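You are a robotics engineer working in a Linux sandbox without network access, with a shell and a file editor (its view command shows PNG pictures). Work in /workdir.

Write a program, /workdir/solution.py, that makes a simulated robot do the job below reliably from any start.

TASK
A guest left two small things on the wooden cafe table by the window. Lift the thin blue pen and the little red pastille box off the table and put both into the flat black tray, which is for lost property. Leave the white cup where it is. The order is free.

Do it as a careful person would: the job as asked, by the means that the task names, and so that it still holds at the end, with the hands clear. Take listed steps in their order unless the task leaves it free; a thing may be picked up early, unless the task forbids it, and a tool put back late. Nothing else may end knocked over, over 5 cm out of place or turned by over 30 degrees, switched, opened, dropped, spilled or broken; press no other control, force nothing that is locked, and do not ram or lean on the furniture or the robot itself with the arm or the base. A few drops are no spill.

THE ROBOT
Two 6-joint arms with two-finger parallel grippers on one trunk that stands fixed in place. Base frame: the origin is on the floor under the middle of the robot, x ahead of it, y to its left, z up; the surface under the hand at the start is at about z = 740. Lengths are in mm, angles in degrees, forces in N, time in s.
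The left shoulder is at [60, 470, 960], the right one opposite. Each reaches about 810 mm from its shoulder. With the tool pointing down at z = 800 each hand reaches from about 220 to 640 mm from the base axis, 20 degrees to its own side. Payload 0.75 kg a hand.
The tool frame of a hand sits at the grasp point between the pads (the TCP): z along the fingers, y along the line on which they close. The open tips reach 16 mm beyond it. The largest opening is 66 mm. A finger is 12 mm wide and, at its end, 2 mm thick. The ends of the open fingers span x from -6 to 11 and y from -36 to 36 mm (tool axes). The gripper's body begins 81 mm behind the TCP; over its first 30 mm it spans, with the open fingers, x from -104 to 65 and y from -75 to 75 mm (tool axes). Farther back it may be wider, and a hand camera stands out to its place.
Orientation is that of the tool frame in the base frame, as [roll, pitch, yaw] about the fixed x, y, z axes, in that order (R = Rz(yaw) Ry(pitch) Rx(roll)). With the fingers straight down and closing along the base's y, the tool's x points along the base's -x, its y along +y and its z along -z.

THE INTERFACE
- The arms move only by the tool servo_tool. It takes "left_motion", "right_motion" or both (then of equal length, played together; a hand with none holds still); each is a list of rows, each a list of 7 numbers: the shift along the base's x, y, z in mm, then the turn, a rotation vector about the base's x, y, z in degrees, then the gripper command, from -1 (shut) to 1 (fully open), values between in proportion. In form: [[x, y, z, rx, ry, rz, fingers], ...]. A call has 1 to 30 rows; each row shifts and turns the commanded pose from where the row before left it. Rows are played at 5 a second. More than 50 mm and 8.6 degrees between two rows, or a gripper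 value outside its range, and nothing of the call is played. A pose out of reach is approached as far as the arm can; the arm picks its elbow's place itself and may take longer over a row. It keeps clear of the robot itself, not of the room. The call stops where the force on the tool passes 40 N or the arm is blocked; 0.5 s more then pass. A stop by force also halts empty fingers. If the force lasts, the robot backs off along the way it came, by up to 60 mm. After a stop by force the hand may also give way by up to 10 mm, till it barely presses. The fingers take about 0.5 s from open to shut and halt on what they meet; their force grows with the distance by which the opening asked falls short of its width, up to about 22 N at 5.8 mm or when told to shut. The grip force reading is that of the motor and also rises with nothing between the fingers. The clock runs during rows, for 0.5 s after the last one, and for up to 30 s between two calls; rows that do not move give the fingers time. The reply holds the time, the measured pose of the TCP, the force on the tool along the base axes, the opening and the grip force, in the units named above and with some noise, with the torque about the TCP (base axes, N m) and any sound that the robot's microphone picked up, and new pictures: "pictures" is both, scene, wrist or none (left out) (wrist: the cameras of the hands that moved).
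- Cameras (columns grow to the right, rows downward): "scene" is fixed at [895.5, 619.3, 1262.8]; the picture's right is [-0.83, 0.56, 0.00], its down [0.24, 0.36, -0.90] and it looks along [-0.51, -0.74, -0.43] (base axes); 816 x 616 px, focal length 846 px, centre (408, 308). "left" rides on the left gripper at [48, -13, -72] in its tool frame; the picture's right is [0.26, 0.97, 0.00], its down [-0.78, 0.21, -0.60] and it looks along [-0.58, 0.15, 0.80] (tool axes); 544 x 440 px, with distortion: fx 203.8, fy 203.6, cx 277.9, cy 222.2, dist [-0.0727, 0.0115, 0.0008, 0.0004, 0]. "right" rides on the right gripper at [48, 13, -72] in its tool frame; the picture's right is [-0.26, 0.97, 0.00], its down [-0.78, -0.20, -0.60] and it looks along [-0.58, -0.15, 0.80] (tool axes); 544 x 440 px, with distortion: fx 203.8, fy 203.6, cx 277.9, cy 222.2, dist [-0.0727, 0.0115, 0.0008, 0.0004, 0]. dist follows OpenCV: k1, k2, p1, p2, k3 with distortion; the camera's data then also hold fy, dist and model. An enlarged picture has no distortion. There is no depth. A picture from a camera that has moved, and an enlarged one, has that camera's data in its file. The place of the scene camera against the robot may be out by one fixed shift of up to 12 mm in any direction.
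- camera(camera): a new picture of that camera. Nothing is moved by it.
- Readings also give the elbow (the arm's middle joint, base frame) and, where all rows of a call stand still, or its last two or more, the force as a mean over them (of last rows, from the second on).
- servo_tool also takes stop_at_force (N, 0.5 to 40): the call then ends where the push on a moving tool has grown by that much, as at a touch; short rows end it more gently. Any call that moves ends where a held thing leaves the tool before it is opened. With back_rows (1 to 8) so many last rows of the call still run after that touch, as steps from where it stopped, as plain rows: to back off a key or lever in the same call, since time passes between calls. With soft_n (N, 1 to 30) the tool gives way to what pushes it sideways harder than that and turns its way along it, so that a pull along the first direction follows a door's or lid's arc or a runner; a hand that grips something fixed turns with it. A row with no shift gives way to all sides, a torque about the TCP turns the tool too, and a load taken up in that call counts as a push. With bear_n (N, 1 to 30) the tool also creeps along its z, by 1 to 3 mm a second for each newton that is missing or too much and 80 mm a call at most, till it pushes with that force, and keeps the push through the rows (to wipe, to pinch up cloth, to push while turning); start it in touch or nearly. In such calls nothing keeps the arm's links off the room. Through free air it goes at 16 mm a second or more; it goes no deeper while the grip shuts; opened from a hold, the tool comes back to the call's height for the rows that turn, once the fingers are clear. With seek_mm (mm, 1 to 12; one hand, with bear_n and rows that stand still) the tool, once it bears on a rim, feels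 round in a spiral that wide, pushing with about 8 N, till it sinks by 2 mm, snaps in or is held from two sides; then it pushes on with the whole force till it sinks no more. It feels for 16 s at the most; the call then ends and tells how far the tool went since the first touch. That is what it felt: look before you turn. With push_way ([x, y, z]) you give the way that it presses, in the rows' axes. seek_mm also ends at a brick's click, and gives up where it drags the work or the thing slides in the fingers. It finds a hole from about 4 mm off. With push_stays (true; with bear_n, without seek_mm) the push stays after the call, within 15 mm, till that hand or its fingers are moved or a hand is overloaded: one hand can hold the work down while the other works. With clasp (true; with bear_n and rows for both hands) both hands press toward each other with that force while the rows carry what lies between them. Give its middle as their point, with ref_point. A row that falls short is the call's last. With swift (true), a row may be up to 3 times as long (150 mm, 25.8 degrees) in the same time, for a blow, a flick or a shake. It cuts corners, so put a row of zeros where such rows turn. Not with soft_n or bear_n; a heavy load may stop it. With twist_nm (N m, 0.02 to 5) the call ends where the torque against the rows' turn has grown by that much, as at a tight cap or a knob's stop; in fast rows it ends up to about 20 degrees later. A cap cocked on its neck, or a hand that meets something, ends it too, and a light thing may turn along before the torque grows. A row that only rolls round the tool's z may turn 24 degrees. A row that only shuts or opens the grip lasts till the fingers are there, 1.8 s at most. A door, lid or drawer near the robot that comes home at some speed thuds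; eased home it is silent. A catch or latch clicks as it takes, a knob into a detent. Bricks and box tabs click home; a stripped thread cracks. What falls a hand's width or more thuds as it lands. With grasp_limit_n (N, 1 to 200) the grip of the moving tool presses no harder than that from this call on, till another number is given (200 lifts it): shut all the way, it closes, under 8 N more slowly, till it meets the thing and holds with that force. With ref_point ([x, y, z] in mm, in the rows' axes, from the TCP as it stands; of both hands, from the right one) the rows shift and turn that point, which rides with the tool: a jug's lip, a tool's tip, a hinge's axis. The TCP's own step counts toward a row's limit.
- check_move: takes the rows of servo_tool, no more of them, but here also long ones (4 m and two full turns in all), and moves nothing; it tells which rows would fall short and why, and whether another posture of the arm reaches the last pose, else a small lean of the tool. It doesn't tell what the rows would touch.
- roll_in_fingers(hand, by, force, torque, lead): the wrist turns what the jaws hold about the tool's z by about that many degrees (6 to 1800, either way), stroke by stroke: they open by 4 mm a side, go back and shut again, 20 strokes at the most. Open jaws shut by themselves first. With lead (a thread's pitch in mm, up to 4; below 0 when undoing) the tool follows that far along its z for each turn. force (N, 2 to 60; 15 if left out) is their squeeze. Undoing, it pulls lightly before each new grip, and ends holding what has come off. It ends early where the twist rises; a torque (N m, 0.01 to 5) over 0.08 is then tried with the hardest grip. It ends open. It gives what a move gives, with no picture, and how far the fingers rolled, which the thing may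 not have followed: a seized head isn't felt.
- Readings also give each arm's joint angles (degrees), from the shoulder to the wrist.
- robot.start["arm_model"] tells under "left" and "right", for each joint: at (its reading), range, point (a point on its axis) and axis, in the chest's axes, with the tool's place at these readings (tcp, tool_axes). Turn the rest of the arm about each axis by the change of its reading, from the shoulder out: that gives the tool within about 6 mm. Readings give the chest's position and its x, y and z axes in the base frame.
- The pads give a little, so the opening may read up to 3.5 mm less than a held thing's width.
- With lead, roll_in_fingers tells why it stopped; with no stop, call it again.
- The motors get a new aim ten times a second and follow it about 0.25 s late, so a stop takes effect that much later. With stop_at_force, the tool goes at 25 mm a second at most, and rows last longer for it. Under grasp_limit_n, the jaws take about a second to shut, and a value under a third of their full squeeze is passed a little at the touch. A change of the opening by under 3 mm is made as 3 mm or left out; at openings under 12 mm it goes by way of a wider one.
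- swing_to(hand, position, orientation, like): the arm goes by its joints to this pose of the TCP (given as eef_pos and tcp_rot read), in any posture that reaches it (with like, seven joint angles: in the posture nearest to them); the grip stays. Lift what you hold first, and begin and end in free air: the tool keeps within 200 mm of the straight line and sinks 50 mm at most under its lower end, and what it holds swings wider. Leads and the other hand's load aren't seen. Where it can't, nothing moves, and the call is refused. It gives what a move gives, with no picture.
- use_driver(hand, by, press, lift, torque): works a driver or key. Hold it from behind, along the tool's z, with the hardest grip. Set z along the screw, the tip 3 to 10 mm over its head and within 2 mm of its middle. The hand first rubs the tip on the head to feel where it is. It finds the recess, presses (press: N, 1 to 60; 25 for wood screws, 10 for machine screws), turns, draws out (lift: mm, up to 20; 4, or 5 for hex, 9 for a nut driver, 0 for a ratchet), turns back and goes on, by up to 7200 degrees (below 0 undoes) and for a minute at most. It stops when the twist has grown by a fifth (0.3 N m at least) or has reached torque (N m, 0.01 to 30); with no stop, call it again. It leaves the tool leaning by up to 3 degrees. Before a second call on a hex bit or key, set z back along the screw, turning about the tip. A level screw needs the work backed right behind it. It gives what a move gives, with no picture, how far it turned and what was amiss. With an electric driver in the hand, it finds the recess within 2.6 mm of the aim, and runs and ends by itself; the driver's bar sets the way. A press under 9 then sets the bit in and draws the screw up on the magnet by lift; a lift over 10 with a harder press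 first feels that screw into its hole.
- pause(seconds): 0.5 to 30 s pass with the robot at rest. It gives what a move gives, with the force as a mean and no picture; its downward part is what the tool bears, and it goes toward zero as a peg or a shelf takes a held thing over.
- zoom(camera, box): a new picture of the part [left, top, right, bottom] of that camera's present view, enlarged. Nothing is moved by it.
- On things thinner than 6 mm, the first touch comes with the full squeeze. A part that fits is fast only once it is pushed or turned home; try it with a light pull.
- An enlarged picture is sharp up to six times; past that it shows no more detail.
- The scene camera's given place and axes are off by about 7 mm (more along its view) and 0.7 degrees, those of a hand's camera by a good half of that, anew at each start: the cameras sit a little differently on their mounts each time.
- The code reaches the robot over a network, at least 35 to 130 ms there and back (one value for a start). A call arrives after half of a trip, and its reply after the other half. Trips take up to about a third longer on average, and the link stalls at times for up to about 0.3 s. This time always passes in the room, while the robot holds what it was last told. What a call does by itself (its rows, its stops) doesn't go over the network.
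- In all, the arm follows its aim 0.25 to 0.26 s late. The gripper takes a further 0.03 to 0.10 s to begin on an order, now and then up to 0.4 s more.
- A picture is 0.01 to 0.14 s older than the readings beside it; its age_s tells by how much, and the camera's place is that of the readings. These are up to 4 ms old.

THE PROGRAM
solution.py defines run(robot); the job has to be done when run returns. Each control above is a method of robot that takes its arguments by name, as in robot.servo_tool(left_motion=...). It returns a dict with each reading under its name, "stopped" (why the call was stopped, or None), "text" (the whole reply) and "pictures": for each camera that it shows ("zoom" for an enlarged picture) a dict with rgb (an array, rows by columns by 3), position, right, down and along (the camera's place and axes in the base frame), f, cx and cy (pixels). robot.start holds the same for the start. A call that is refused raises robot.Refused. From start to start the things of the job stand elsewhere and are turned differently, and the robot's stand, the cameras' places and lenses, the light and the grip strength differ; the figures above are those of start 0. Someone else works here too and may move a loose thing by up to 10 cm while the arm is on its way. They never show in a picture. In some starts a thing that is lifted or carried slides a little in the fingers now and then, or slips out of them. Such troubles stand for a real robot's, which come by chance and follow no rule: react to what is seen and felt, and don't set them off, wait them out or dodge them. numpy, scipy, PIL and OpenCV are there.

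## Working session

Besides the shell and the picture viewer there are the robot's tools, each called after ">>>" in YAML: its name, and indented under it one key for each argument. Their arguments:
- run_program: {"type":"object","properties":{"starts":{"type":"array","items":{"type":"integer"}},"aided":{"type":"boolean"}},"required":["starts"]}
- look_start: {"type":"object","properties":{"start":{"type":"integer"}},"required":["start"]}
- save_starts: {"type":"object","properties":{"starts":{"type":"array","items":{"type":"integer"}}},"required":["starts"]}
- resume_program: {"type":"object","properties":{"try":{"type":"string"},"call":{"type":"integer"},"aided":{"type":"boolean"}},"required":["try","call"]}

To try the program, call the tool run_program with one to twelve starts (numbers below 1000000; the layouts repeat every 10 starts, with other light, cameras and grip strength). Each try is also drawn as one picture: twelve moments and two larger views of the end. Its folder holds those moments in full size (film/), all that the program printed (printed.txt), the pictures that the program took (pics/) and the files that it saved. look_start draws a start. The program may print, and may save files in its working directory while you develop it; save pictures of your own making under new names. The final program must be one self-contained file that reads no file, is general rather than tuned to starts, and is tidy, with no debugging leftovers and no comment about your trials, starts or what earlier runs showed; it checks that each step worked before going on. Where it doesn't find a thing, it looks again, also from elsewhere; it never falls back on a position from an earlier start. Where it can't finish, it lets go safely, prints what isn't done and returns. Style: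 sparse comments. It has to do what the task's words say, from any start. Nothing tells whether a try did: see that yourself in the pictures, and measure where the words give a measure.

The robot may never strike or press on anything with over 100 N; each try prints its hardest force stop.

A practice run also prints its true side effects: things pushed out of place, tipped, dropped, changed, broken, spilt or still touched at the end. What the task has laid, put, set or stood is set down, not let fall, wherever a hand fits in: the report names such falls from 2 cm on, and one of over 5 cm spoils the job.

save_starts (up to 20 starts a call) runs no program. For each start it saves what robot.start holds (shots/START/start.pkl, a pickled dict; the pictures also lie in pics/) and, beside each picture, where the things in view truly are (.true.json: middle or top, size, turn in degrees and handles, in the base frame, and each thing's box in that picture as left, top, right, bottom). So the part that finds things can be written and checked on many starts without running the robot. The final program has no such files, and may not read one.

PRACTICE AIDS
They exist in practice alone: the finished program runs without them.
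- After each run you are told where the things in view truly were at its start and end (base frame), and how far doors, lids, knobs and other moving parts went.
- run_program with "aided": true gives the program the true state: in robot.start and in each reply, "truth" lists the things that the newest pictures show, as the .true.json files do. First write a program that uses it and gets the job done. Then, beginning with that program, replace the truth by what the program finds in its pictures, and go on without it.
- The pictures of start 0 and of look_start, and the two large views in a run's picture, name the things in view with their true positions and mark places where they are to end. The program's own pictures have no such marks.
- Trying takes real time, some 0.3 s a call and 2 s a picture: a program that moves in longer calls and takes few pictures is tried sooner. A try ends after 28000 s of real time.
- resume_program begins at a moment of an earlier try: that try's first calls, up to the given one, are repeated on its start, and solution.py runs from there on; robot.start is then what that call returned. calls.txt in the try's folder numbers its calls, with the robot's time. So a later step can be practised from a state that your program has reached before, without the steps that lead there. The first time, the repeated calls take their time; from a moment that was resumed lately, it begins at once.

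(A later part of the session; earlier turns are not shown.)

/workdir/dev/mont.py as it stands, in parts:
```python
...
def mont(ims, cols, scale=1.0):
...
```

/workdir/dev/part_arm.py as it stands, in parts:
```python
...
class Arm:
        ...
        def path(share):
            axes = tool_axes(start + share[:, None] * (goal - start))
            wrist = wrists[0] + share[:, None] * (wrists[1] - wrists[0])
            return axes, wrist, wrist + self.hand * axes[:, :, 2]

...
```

>>> run_program:
  starts: [5,2,3,6,7,9,11,18]
  aided: true

```text
start 5: the program crashed; ended at 58 s after 40 calls; force stops 1, the hardest at 40 N; side effects: none; picture: runs/007_start5/film.png
truly, at the start (base frame, mm): pen middle [314.0, 168.0, 745.0], turned -6.0 degrees; letter tray middle [706.0, 176.0, 772.0], turned -92.0 degrees; rosehip pastille box middle [469.0, -64.0, 777.0], turned -163.0 degrees; espresso cup middle [520.0, -157.0, 768.0], turned -90.0 degrees
truly, at the end (base frame, mm): pen middle [659.0, 179.0, 748.0], turned 35.0 degrees; letter tray middle [699.0, 179.0, 773.0], turned -93.0 degrees; rosehip pastille box middle [469.0, -64.0, 777.0], turned -163.0 degrees; espresso cup middle [520.0, -157.0, 768.0], turned -90.0 degrees
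pen left 0.0 10.0 1.8 False
touch True [-0.9  1.   1.9]
width 8.5 32.6 [0.8 5.2 1.1]
width 8.7
spot [658.5 177.7 743.5] [ 35.5 -24.   10. ] 1.4 strain 0.6120593188341262
width 8.7 [0.2 0.1 2.3]
touch True [ 0.8 -0.2  0.5]
tray [699. 179. 740.] -93.0 ends [ 0.5  1.3 -2.5] -0.5360075273483176
box right 180.0 10.0 4.8 True
stopped: stopped in row 4 (left hand): the force on the tool passed its limit at 40 N (the readings are from after the stop); the commanded pose is now the measured one
Traceback (most recent call last):
  File "solution.py", line 410, in run
    if a is not arm: park(a)
                     ~~~~^^^
  File "solution.py", line 397, in park
    arm.move(np.array([340,np.sign(arm.shoulder[1])*320,1020.]),(0,0,0),(30,30))
    ~~~~~~~~^^^^^^^^^^^^^^^^^^^^^^^^^^^^^^^^^^^^^^^^^^^^^^^^^^^^^^^^^^^^^^^^^^^^
  File "solution.py", line 204, in move
    raise Trouble("the move was stopped")
<run_path>.Trouble: the move was stopped

start 2: the program ran to its end; ended at 115 s after 90 calls; force stops 1, the hardest at 60 N; side effects: none; picture: runs/007_start2/film.png
truly, at the start (base frame, mm): pen middle [292.0, 250.0, 745.0], turned 37.0 degrees; letter tray middle [548.0, 163.0, 772.0], turned -5.0 degrees; rosehip pastille box middle [357.0, 28.0, 777.0], turned -153.0 degrees; espresso cup middle [470.0, -232.0, 768.0], turned -90.0 degrees
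truly, at the end (base frame, mm): pen middle [587.0, 124.0, 748.0], turned -38.0 degrees; letter tray middle [548.0, 163.0, 772.0], turned -5.0 degrees; rosehip pastille box middle [541.0, 130.0, 781.0], turned 144.0 degrees; espresso cup middle [470.0, -232.0, 768.0], turned -90.0 degrees
pen left 0.0 0.0 0.1 False
touch True [-0.6  0.4  0.3]
stopped: stopped in row 1 (left hand): the force on the tool passed its limit at 60 N (the readings are from after the stop); the commanded pose is now the measured one
width 30.0 0.1 [-4.1  5.3  0. ]
width 8.7
spot [552.1 210.3 743.5] [-32.2   0.    0. ] 0.0 strain 0.012944283454831836
width 8.7 [-1.8  0.7 -6.9]
touch True [0.4 1.  3.4]
tray [548. 163. 740.] -5.0 ends [ 3.9 -5.3 -0.5] -3.826069296449134
box left 180.0 20.0 0.4 False
width 21.3 7.2 [-0.6  1.7 -2.3]
width 21.3
spot [534.9 137.7 743.5] [-32.2   0.   20. ] 0.0 strain 0.0
width 21.3 [-1.1  0.6 -3.5]
touch True [ 1.5 -0.3 -1.9]
tray [548. 163. 740.] -5.0 ends [ 6.1 -7.7  0.5] -3.826069296449134

start 3: the program ran to its end; ended at 126 s after 92 calls; force stops 0; side effects: none; picture: runs/007_start3/film.png
truly, at the start (base frame, mm): pen middle [311.0, 179.0, 745.0], turned -110.0 degrees; letter tray middle [619.0, 124.0, 772.0], turned 5.0 degrees; rosehip pastille box middle [421.0, -74.0, 777.0], turned 91.0 degrees; espresso cup middle [426.0, -171.0, 768.0], turned -90.0 degrees
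truly, at the end (base frame, mm): pen middle [568.0, 179.0, 748.0], turned -48.0 degrees; letter tray middle [612.0, 125.0, 772.0], turned 6.0 degrees; rosehip pastille box middle [652.0, 189.0, 781.0], turned 145.0 degrees; espresso cup middle [426.0, -171.0, 768.0], turned -90.0 degrees
pen left 0.0 10.0 0.3 False
MOVED [ 23. -52.   0.]
MOVED [ 19. -36.  -4.]
touch True [ 1.2 -1.3  4.7]
width 8.6 33.1 [-4.6 -0.6  4. ]
width 8.6
spot [581.6 179.  743.5] [-46.8   0.   10. ] 0.1 strain 0.1517445512280554
width 8.6 [1.6 0.4 1.2]
touch True [0.9 0.2 2.1]
tray [612. 125. 740.] 6.0 ends [-13.6  -0.   -3.5] -1.232050576928856
box left 180.0 30.0 0.8 False
width 21.6 7.1 [ 0.2 -1.7  3.4]
width 21.4
spot [647.9 197.8 743.5] [-32.   0.  30.] 0.0 strain 0.0
width 21.4 [ 0.8  0.6 -0.9]
touch True [ 2.7 -1.1 21.4]
tray [612. 125. 740.] 6.0 ends [ 4.1 -8.8  0.5] -2.9824871467206435

start 6: the program ran to its end; ended at 159 s after 120 calls; force stops 0; side effects: none; picture: runs/007_start6/film.png
truly, at the start (base frame, mm): pen middle [266.0, 65.0, 745.0], turned -12.0 degrees; letter tray middle [591.0, 137.0, 772.0], turned -10.0 degrees; rosehip pastille box middle [399.0, -54.0, 777.0], turned -73.0 degrees; espresso cup middle [483.0, -271.0, 768.0], turned -90.0 degrees
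truly, at the end (base frame, mm): pen middle [548.0, 176.0, 750.0], turned 71.0 degrees; letter tray middle [592.0, 137.0, 772.0], turned -9.0 degrees; rosehip pastille box middle [632.0, 168.0, 781.0], turned -34.0 degrees; espresso cup middle [483.0, -271.0, 768.0], turned -90.0 degrees
pen left 0.0 -10.0 0.7 False
touch True [-1.2  2.2  0.8]
width 9.0 24.7 [-1.5  1.2  0.5]
width 9.0
spot [552.9 170.5 743.5] [ 72.9   0.  -10. ] 0.3 strain 0.3376954992895214
width 9.0 [2.7 0.7 4.7]
touch True [0.9 0.1 1.7]
tray [592. 137. 740.] -9.0 ends [-4.9  5.5 -1.5] -1.8948069026897372
box right 180.0 20.0 1.0 True
width 21.4 6.4 [-0.7 -0.3 -1.6]
width 21.4
spot [370. -50. 740.] [124.3   0.   20. ] 0.1 strain 0.0
width 21.4 [3.6 1.5 3.8]
touch True [ 1.3  0.7 -2.2]
tray [592. 137. 740.] -9.0 ends [1. 0. 0.] 1.7183542704131014
box left 0.0 25.0 0.5 False
width 21.4 7.0 [ 0.2  1.  -2.8]
width 21.4
spot [629.9 168.4 743.5] [-32.1   0.   25. ] 0.0 strain 0.13626754312627368
width 21.4 [ 0.6 -0.9 -0.5]
touch True [-0.3 -0.  -2.5]
tray [592. 137. 740.] -9.0 ends [ 2.1 -0.4  0.5] -1.9433276622007867

start 7: the program ran to its end; ended at 109 s after 85 calls; force stops 0; side effects: none; picture: runs/007_start7/film.png
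truly, at the start (base frame, mm): pen middle [292.0, 102.0, 745.0], turned -110.0 degrees; letter tray middle [571.0, 14.0, 772.0], turned 128.0 degrees; rosehip pastille box middle [318.0, -232.0, 777.0], turned 142.0 degrees; espresso cup middle [414.0, -271.0, 768.0], turned -90.0 degrees
truly, at the end (base frame, mm): pen middle [547.0, -29.0, 748.0], turned -171.0 degrees; letter tray middle [566.0, 8.0, 772.0], turned 128.0 degrees; rosehip pastille box middle [516.0, -105.0, 781.0], turned -156.0 degrees; espresso cup middle [414.0, -271.0, 768.0], turned -90.0 degrees
pen right 180.0 20.0 1.6 False
touch True [-0.4  1.   0.4]
width 8.8 29.6 [ 2.6 -0.  -0.7]
width 8.8
spot [540.2 -23.8 743.5] [13.4 16.  20. ] 0.5 strain 0.18775673006309668
width 8.8 [2.3 1.  6.8]
touch True [2.5 1.8 0.1]
tray [566.   8. 740.] 128.0 ends [ 6.8 -5.2 -3.5] -4.445621598640173
box right 180.0 20.0 0.7 False
width 21.3 6.3 [-0.3 -1.4 -2.4]
width 21.3
spot [520.3 -96.4 743.5] [28.4  0.  20. ] 0.2 strain 0.0
width 21.3 [-1.3  1.7  5.8]
touch True [ 0.4  1.8 -3.1]
tray [566.   8. 740.] 128.0 ends [-4.3 -8.6  0.5] -4.370072114615823

start 9: the program ran to its end; ended at 130 s after 100 calls; force stops 0; side effects: none; picture: runs/007_start9/film.png
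truly, at the start (base frame, mm): pen middle [281.0, 57.0, 745.0], turned -127.0 degrees; letter tray middle [571.0, 34.0, 772.0], turned 162.0 degrees; rosehip pastille box middle [401.0, -215.0, 777.0], turned -177.0 degrees; espresso cup middle [471.0, -271.0, 768.0], turned -90.0 degrees
truly, at the end (base frame, mm): pen middle [589.0, 109.0, 748.0], turned -56.0 degrees; letter tray middle [570.0, 34.0, 772.0], turned 162.0 degrees; rosehip pastille box middle [512.0, -46.0, 781.0], turned -130.0 degrees; espresso cup middle [471.0, -271.0, 768.0], turned -90.0 degrees
pen left 0.0 20.0 0.9 False
MOVED [  4. -56.   0.]
touch True [ 0.6 -1.7 -0.5]
width 8.6 32.6 [-1.5 -0.6 -1.1]
width 8.6
spot [595.5 109.3 743.5] [-55.5   8.   20. ] 0.3 strain 0.3591818062427696
width 8.6 [ 2.5 -0.3  4.7]
touch True [ 0.3 -0.4  0.9]
tray [571.  34. 740.] 162.0 ends [-6.5 -0.3 -3.5] -0.5272767833169922
box right 180.0 20.0 1.0 False
width 21.4 6.7 [-0.1 -0.6 -0.7]
width 21.4
spot [512.4 -41.3 743.5] [44.6  0.  20. ] 0.0 strain 0.05323832869667664
width 21.4 [ 1.9 -0.2  3.3]
touch False [  0.8  -0.8 -17.1]
tray [570.  34. 740.] 162.0 ends [-0.4 -4.7  0.5] 5.406426298846753

start 11: the program ran to its end; ended at 132 s after 99 calls; force stops 1, the hardest at 51 N; side effects: none; picture: runs/007_start11/film.png
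truly, at the start (base frame, mm): pen middle [363.0, 272.0, 745.0], turned 19.0 degrees; letter tray middle [687.0, 120.0, 772.0], turned 2.0 degrees; rosehip pastille box middle [313.0, -34.0, 777.0], turned -116.0 degrees; espresso cup middle [470.0, -175.0, 768.0], turned -90.0 degrees
truly, at the end (base frame, mm): pen middle [679.0, 175.0, 748.0], turned 35.0 degrees; letter tray middle [685.0, 123.0, 772.0], turned 2.0 degrees; rosehip pastille box middle [623.0, 219.0, 781.0], turned 17.0 degrees; espresso cup middle [470.0, -175.0, 768.0], turned -90.0 degrees
pen left 0.0 20.0 3.5 False
MOVED [-73. -29.   0.]
touch True [-0.4  0.2  1.2]
stopped: stopped in row 1 (left hand): the force on the tool passed its limit at 51 N (the readings are from after the stop); the commanded pose is now the measured one
width 24.0 0.1 [-1.   2.7  0.9]
width 8.7
spot [674.1 177.6 743.5] [ 30.8 -24.   20. ] 2.6 strain 0.446981786255578
width 8.7 [ 1.5 -3.7  2. ]
touch True [ 0.3 -1.3  2.2]
tray [685. 122. 740.] 2.0 ends [ 4.9 -3.6 -3.5] 4.166965334409099
box left 0.0 20.0 1.0 False
width 21.4 6.9 [-1.  -0.4 -1.1]
width 21.4
spot [627.4 220.3 743.5] [15.9  0.  20. ] 0.3 strain 0.8059263705583897
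width 21.2 [-0.8  0.6 -0.5]
touch False [ -0.  -0. -18.]
tray [685. 123. 740.] 2.0 ends [-4.4 -1.3  0.5] 1.1051644474616467

start 18: the program ran to its end; ended at 118 s after 85 calls; force stops 0; side effects: none; picture: runs/007_start18/film.png
truly, at the start (base frame, mm): pen middle [358.0, 274.0, 745.0], turned -89.0 degrees; letter tray middle [720.0, 224.0, 772.0], turned 149.0 degrees; rosehip pastille box middle [320.0, -49.0, 777.0], turned 176.0 degrees; espresso cup middle [547.0, -121.0, 768.0], turned -90.0 degrees
truly, at the end (base frame, mm): pen middle [679.0, 172.0, 749.0], turned 171.0 degrees; letter tray middle [716.0, 228.0, 772.0], turned 148.0 degrees; rosehip pastille box middle [673.0, 250.0, 781.0], turned 155.0 degrees; espresso cup middle [547.0, -121.0, 768.0], turned -90.0 degrees
pen left 180.0 35.0 4.2 False
touch True [-0.6  0.8 -1.4]
width 8.8 33.2 [ 1.1  0.9 -2.1]
width 8.8
spot [684.7 165.2 743.5] [-5.4 -8.  35. ] 1.1 strain 0.4684054059312496
width 8.8 [ 1.2 -3.2  5.1]
touch True [ 2.1 -1.3  5.4]
tray [716. 228. 740.] 148.0 ends [-5.7  6.8  0.5] -3.5553620421784444
box left 180.0 25.0 0.6 False
width 21.2 7.4 [ 0.9  2.2 -4.6]
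width 21.2
spot [676.5 246.5 743.5] [-20.3   0.   25. ] 0.1 strain 0.7009374192637723
width 21.2 [1.8 2.3 5.2]
touch True [ 1.8 -1.2 -1.5]
tray [716. 228. 740.] 148.0 ends [-3.5  3.5  0.5] -4.748022810828388
```

```bash
cd /workdir/dev; python3 -c "
import pickle,numpy as np
np.set_printoptions(precision=0,suppress=True)
for r,n in (('007_start2','pen'),('007_start3','box')):
  print(r)
  for e in pickle.load(open(f'../runs/{r}/log.pkl','rb')):
    if e['side']!='scene' and (n=='pen' or 'box' in e['tag']): print('  ',e['tag'],e['pos'],[(t['centre'],t['tilt'],t['foot_top_z']) for t in e['truth'] if n in t['name']])
"; tail -5 ../runs/007_start5/calls.txt
cat part_geom.py part_arm.py > ../solution.py; cat >> ../solution.py <<'E'
np.set_printoptions(precision=1,suppress=True)
def run(robot):
    r=robot.start; print(r['left_eef_pos'],r['left_wrist_force'],r['left_joint angles'])
    for k in range(14):
        r=robot.servo_tool(left_motion=[[-2.7,1.3,0,0,0,0,0]]*(1 if k<10 else 4))
        print(r['left_eef_pos'],r['left_wrist_force'],r['left_joint angles'][3],r['stopped'])
E
```

```text
007_start2
   trayview [ 448.  226. 1124.] [([292.0, 250.0, 745.0], 0, [740.0, 750.0])]
   pen_h1 [304. 257. 886.] [([292.0, 250.0, 745.0], 0, [740.0, 750.0])]
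   pen_h2 [293. 250. 803.] [([292.0, 250.0, 745.0], 0, [740.0, 750.0])]
   pen_at [293. 252. 756.] [([292.0, 250.0, 745.0], 0, [740.0, 750.0])]
   pen_up [290. 256. 863.] [([292.0, 252.0, 852.0], 19, [845.0, 859.0])]
   pen_over [552. 210. 859.] [([554.0, 204.0, 847.0], 18, [840.0, 855.0])]
   pen_down [554. 210. 763.] [([556.0, 205.0, 749.0], 18, [743.0, 756.0])]
   pen_left [557. 208. 883.] [([556.0, 205.0, 749.0], 18, [743.0, 756.0])]
   trayview [ 462.  219. 1135.] [([556.0, 205.0, 749.0], 18, [743.0, 756.0])]
   box_h1 [324.  10. 928.] [([556.0, 205.0, 749.0], 18, [743.0, 756.0])]
   box_h2 [353.  27. 855.] [([556.0, 205.0, 749.0], 18, [743.0, 756.0])]
   box_at [354.  27. 801.] [([556.0, 205.0, 749.0], 18, [743.0, 756.0])]
   box_up [354.  25. 921.] [([556.0, 205.0, 749.0], 18, [743.0, 756.0])]
   box_over [531. 140. 917.] [([556.0, 205.0, 749.0], 18, [743.0, 756.0])]
   box_down [533. 139. 802.] [([556.0, 205.0, 749.0], 18, [743.0, 756.0])]
   box_left [535. 136. 906.] [([587.0, 124.0, 748.0], 54, [740.0, 756.0])]
   endview [ 460.  219. 1135.] [([587.0, 124.0, 748.0], 54, [740.0, 756.0])]
007_start3
   box_h1 [416. -12. 908.] [([421.0, -74.0, 777.0], 0, [740.0, 815.0])]
   box_h2 [423. -69. 855.] [([421.0, -74.0, 777.0], 0, [740.0, 815.0])]
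   box_at [422. -70. 804.] [([421.0, -74.0, 777.0], 0, [740.0, 815.0])]
   box_up [424. -74. 926.] [([423.0, -82.0, 880.0], 11, [838.0, 922.0])]
   box_over [643. 202. 924.] [([644.0, 194.0, 884.0], 14, [841.0, 927.0])]
   box_down [645. 200. 825.] [([643.0, 190.0, 786.0], 11, [744.0, 827.0])]
   box_left [644. 199. 906.] [([652.0, 189.0, 781.0], 0, [744.0, 819.0])]
36 51.8 s servo_tool
37 53.5 s servo_tool
38 55.8 s servo_tool
39 55.9 s camera
40 57.5 s servo_tool
```

>>> resume_program:
  try: "007_start5"
  call: 39
  aided: true

```text
start 5: the program ran to its end; ended at 72 s after 14 calls; force stops 1, the hardest at 40 N; side effects: none; picture: runs/008_start5/film.png
truly, at the start (base frame, mm): pen middle [314.0, 168.0, 745.0], turned -6.0 degrees; letter tray middle [706.0, 176.0, 772.0], turned -92.0 degrees; rosehip pastille box middle [469.0, -64.0, 777.0], turned -163.0 degrees; espresso cup middle [520.0, -157.0, 768.0], turned -90.0 degrees
truly, at the end (base frame, mm): pen middle [659.0, 179.0, 748.0], turned 35.0 degrees; letter tray middle [699.0, 179.0, 773.0], turned -93.0 degrees; rosehip pastille box middle [469.0, -64.0, 777.0], turned -163.0 degrees; espresso cup middle [520.0, -157.0, 768.0], turned -90.0 degrees
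[661.3, 177.5, 882.0] [-3.4, 0.7, -9.8] [25.1, 56.2, 0.0, 36.7, 3.3, 61.5, 61.4]
[660.8, 177.8, 889.3] [-19.7, 9.7, -3.4] 38.2 stopped in row 1 (left hand): the force on the tool passed its limit at 40 N (the readings are from after the stop); the commanded pose is now the measured one
[659.0, 178.9, 883.0] [25.7, -11.7, 2.1] 39.5 None
[655.2, 180.7, 871.7] [36.4, -17.3, -1.3] 41.6 None
[652.0, 182.1, 863.8] [26.8, -12.2, 2.4] 43.1 None
[647.8, 184.0, 852.5] [34.4, -16.2, -3.3] 45.2 None
[645.4, 185.5, 853.0] [33.5, -15.8, -2.1] 46.8 None
[642.9, 186.7, 854.1] [33.5, -16.2, -2.6] 48.6 None
[640.2, 187.8, 853.9] [32.4, -16.2, -1.4] 50.2 None
[637.8, 189.0, 854.5] [31.6, -15.5, -2.8] 51.7 None
[634.6, 190.6, 854.5] [30.7, -14.7, -3.4] 53.5 None
[624.4, 195.6, 855.8] [28.6, -14.3, -3.5] 59.3 None
[613.4, 200.6, 856.8] [27.0, -13.7, -3.3] 64.4 None
[602.3, 205.6, 858.5] [23.8, -12.4, -3.1] 69.3 None
[591.8, 210.6, 860.0] [23.8, -12.2, -4.1] 73.6 None
```

```bash
cd /workdir/dev; cat > data.py <<'E'
import pickle,json,glob,os,numpy as np
from scipy.spatial.transform import Rotation
def T2(things):
    return {t['name'].split()[-1]:t for t in things}
def starts(ids=None):
    for s in ids or sorted(int(os.path.basename(d)) for d in glob.glob('/workdir/shots/*')):
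        st=pickle.load(open(f'/workdir/shots/{s}/start.pkl','rb')); T={}
        for c in ('scene','left','right'): T.update(T2(json.load(open(f'/workdir/shots/{s}/pics/000_{c}.true.json'))['things']))
        for c in ('scene','left','right'):
            e=dict(name=f's{s}_{c}',run=f's{s}',tag='start',side=c,pic=st['pictures'][c],T=T,seen=list(T2(json.load(open(f'/workdir/shots/{s}/pics/000_{c}.true.json'))['things'])))
            if c!='scene': e.update(pos=np.array(st[c+'_eef_pos']),axes=Rotation.from_euler('xyz',st[c+'_tcp_rot'],degrees=True).as_matrix(),width=st[c+'_gripper_width'])
            yield e
def logs(pat='00[5-7]*'):
    for f in sorted(glob.glob(f'/workdir/runs/{pat}/log.pkl')):
        run=f.split('/')[-2]; s=int(run.split('start')[1])%10
        T={}
        for c in ('scene','left','right'): T.update(T2(json.load(open(f'/workdir/shots/{s}/pics/000_{c}.true.json'))['things']))
        for k,e in enumerate(pickle.load(open(f,'rb'))):
            T=dict(T); T.update(T2(e['truth']))
            e.update(name=f"{run[1:3]}s{run.split('start')[1]}_{k}_{e['tag']}",run=run,T=T,seen=list(T2(e['truth']))); yield e
E
cat > t.py <<'E'
import cv2,numpy as np
from data import *; from mont import mont
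E=[e for e in logs() if e['tag'] in('box_h2','box_h1') ]
ims=[]
for e in E[1:25:2]:
    rgb=e['pic']['rgb'][:260,130:430]; f=cv2.GaussianBlur(rgb.astype(np.float32),(0,0),.8)+6
    a=np.log(f[...,0]/f[...,1]); b=np.log(f[...,1]/f[...,2])
    w=(a>.2)&(a<.7)&(b>.1)&(b<.5); a0,b0=np.median(a[w]),np.median(b[w])
    print(e['name'],'wood a %.2f b %.2f'%(a0,b0),np.percentile(a[w],[5,95]).round(2),np.percentile(b[w],[5,95]).round(2))
    hue=np.degrees(np.arctan2(b,a)); red=(a-a0)-1.5*(b-b0)
    ims+=[rgb[...,::-1],cv2.applyColorMap(np.clip(128+red*400,0,255).astype(np.uint8),cv2.COLORMAP_JET)]
cv2.imwrite('m1.png',mont(ims,6))
E
python3 t.py
```

```text
05s0_11_box_h2 wood a 0.31 b 0.24 [0.23 0.52] [0.14 0.37]
06s1_11_box_h2 wood a 0.40 b 0.29 [0.26 0.48] [0.15 0.36]
06s4_11_box_h2 wood a 0.40 b 0.28 [0.24 0.51] [0.14 0.35]
06s4_19_box_h2 wood a 0.43 b 0.32 [0.24 0.51] [0.16 0.38]
06s8_11_box_h2 wood a 0.41 b 0.28 [0.32 0.48] [0.21 0.32]
07s11_12_box_h2 wood a 0.39 b 0.32 [0.25 0.47] [0.16 0.38]
07s18_11_box_h2 wood a 0.47 b 0.27 [0.3  0.53] [0.14 0.31]
07s2_11_box_h2 wood a 0.40 b 0.30 [0.24 0.52] [0.13 0.35]
07s3_13_box_h2 wood a 0.42 b 0.30 [0.26 0.57] [0.15 0.37]
07s6_11_box_h2 wood a 0.35 b 0.26 [0.27 0.5 ] [0.15 0.34]
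07s6_19_box_h2 wood a 0.43 b 0.31 [0.24 0.52] [0.14 0.36]
07s7_11_box_h2 wood a 0.45 b 0.36 [0.23 0.54] [0.17 0.45]
```

View /workdir/dev/m1.png

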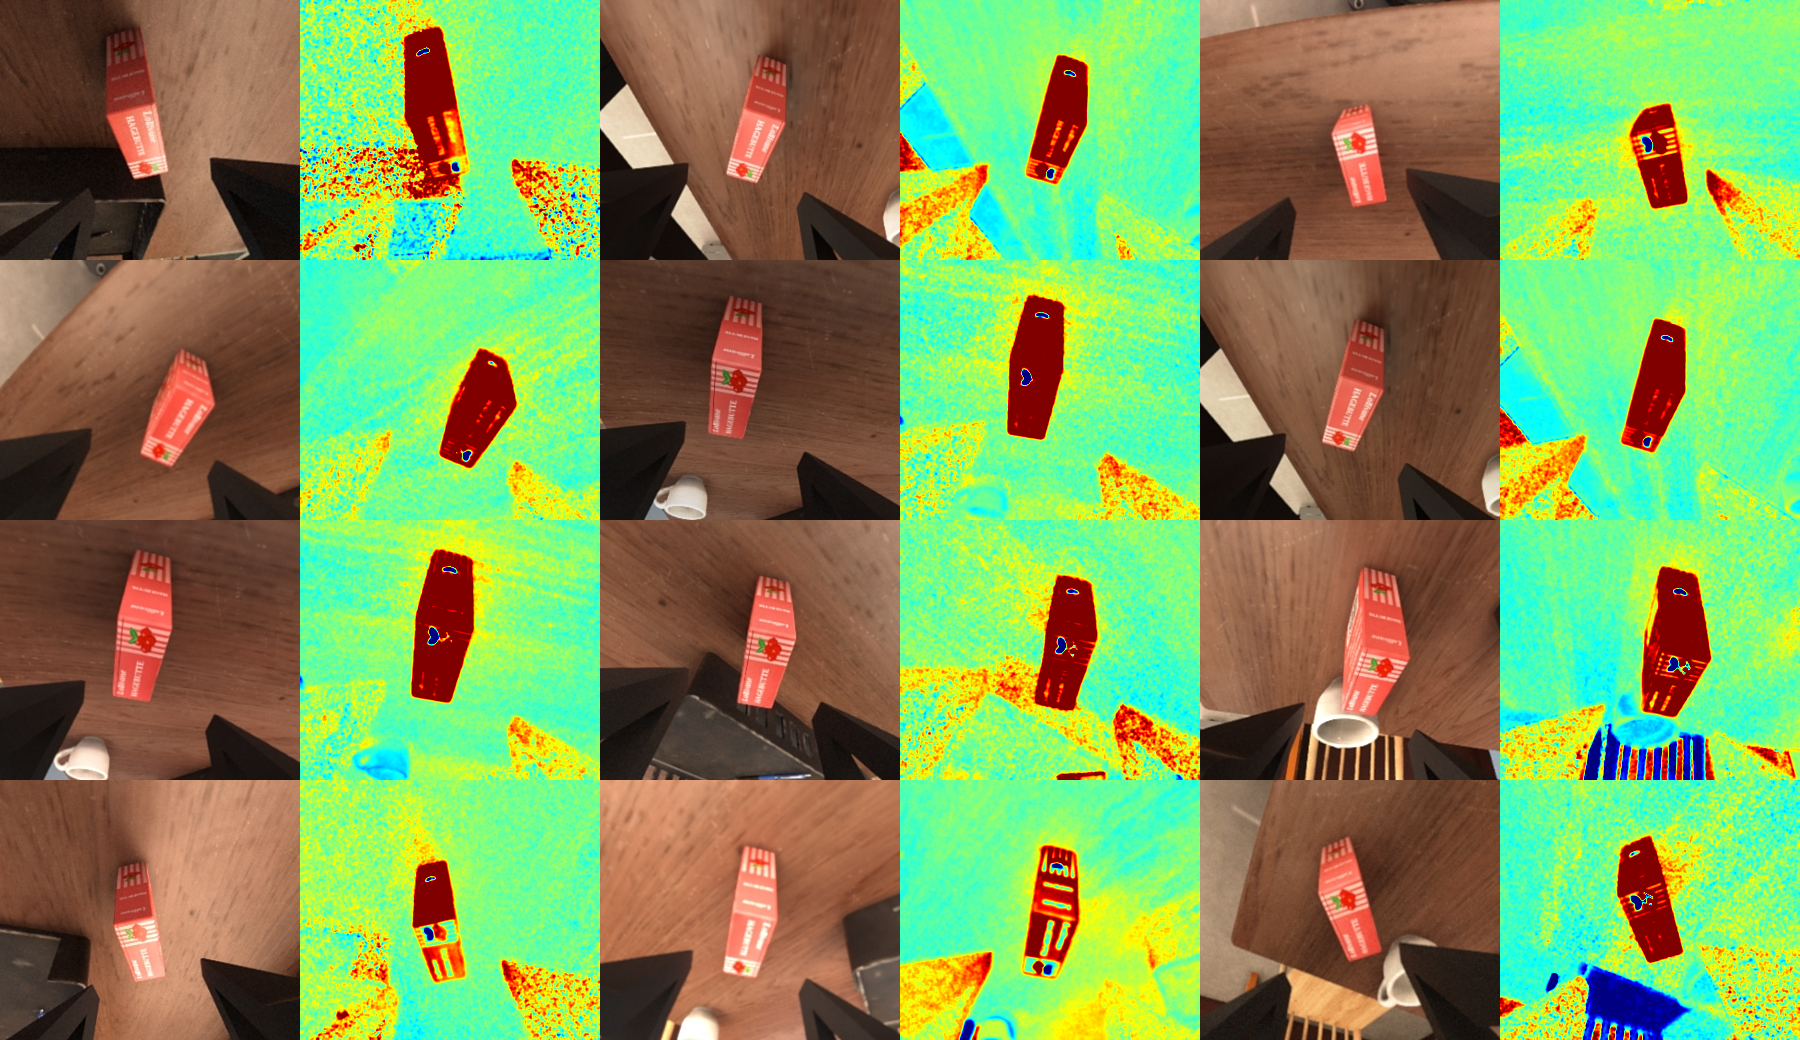

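```bash
cd /workdir/dev; cat > t.py <<'E'
import cv2,numpy as np
from data import *; from mont import mont
E=[e for e in starts([3,6,8,14,17]) if e['side']=='scene']+[e for e in logs('007*') if e['tag']=='trayview'][1:12:4]
ims=[]
for e in E:
    rgb=e['pic']['rgb']; f=cv2.GaussianBlur(rgb.astype(np.float32),(0,0),.8)
    a=np.log((f[...,0]+6)/(f[...,1]+6)); b=np.log((f[...,1]+6)/(f[...,2]+6))
    w=(a>.25)&(a<.7)&(b>.12)&(b<.45)&(f[...,0]>70)&(a>b)
    s=np.log((f[...,0]+25)/(f[...,2]+25)); s=s/np.median(s[w])
    ims+=[cv2.resize(i,(450,340),interpolation=cv2.INTER_AREA) for i in (rgb[...,::-1],cv2.applyColorMap(np.clip(s*200,0,255).astype(np.uint8),cv2.COLORMAP_JET))]
cv2.imwrite('m1.png',mont(ims,4))
E
python3 t.py
```

```text
(no output)
```

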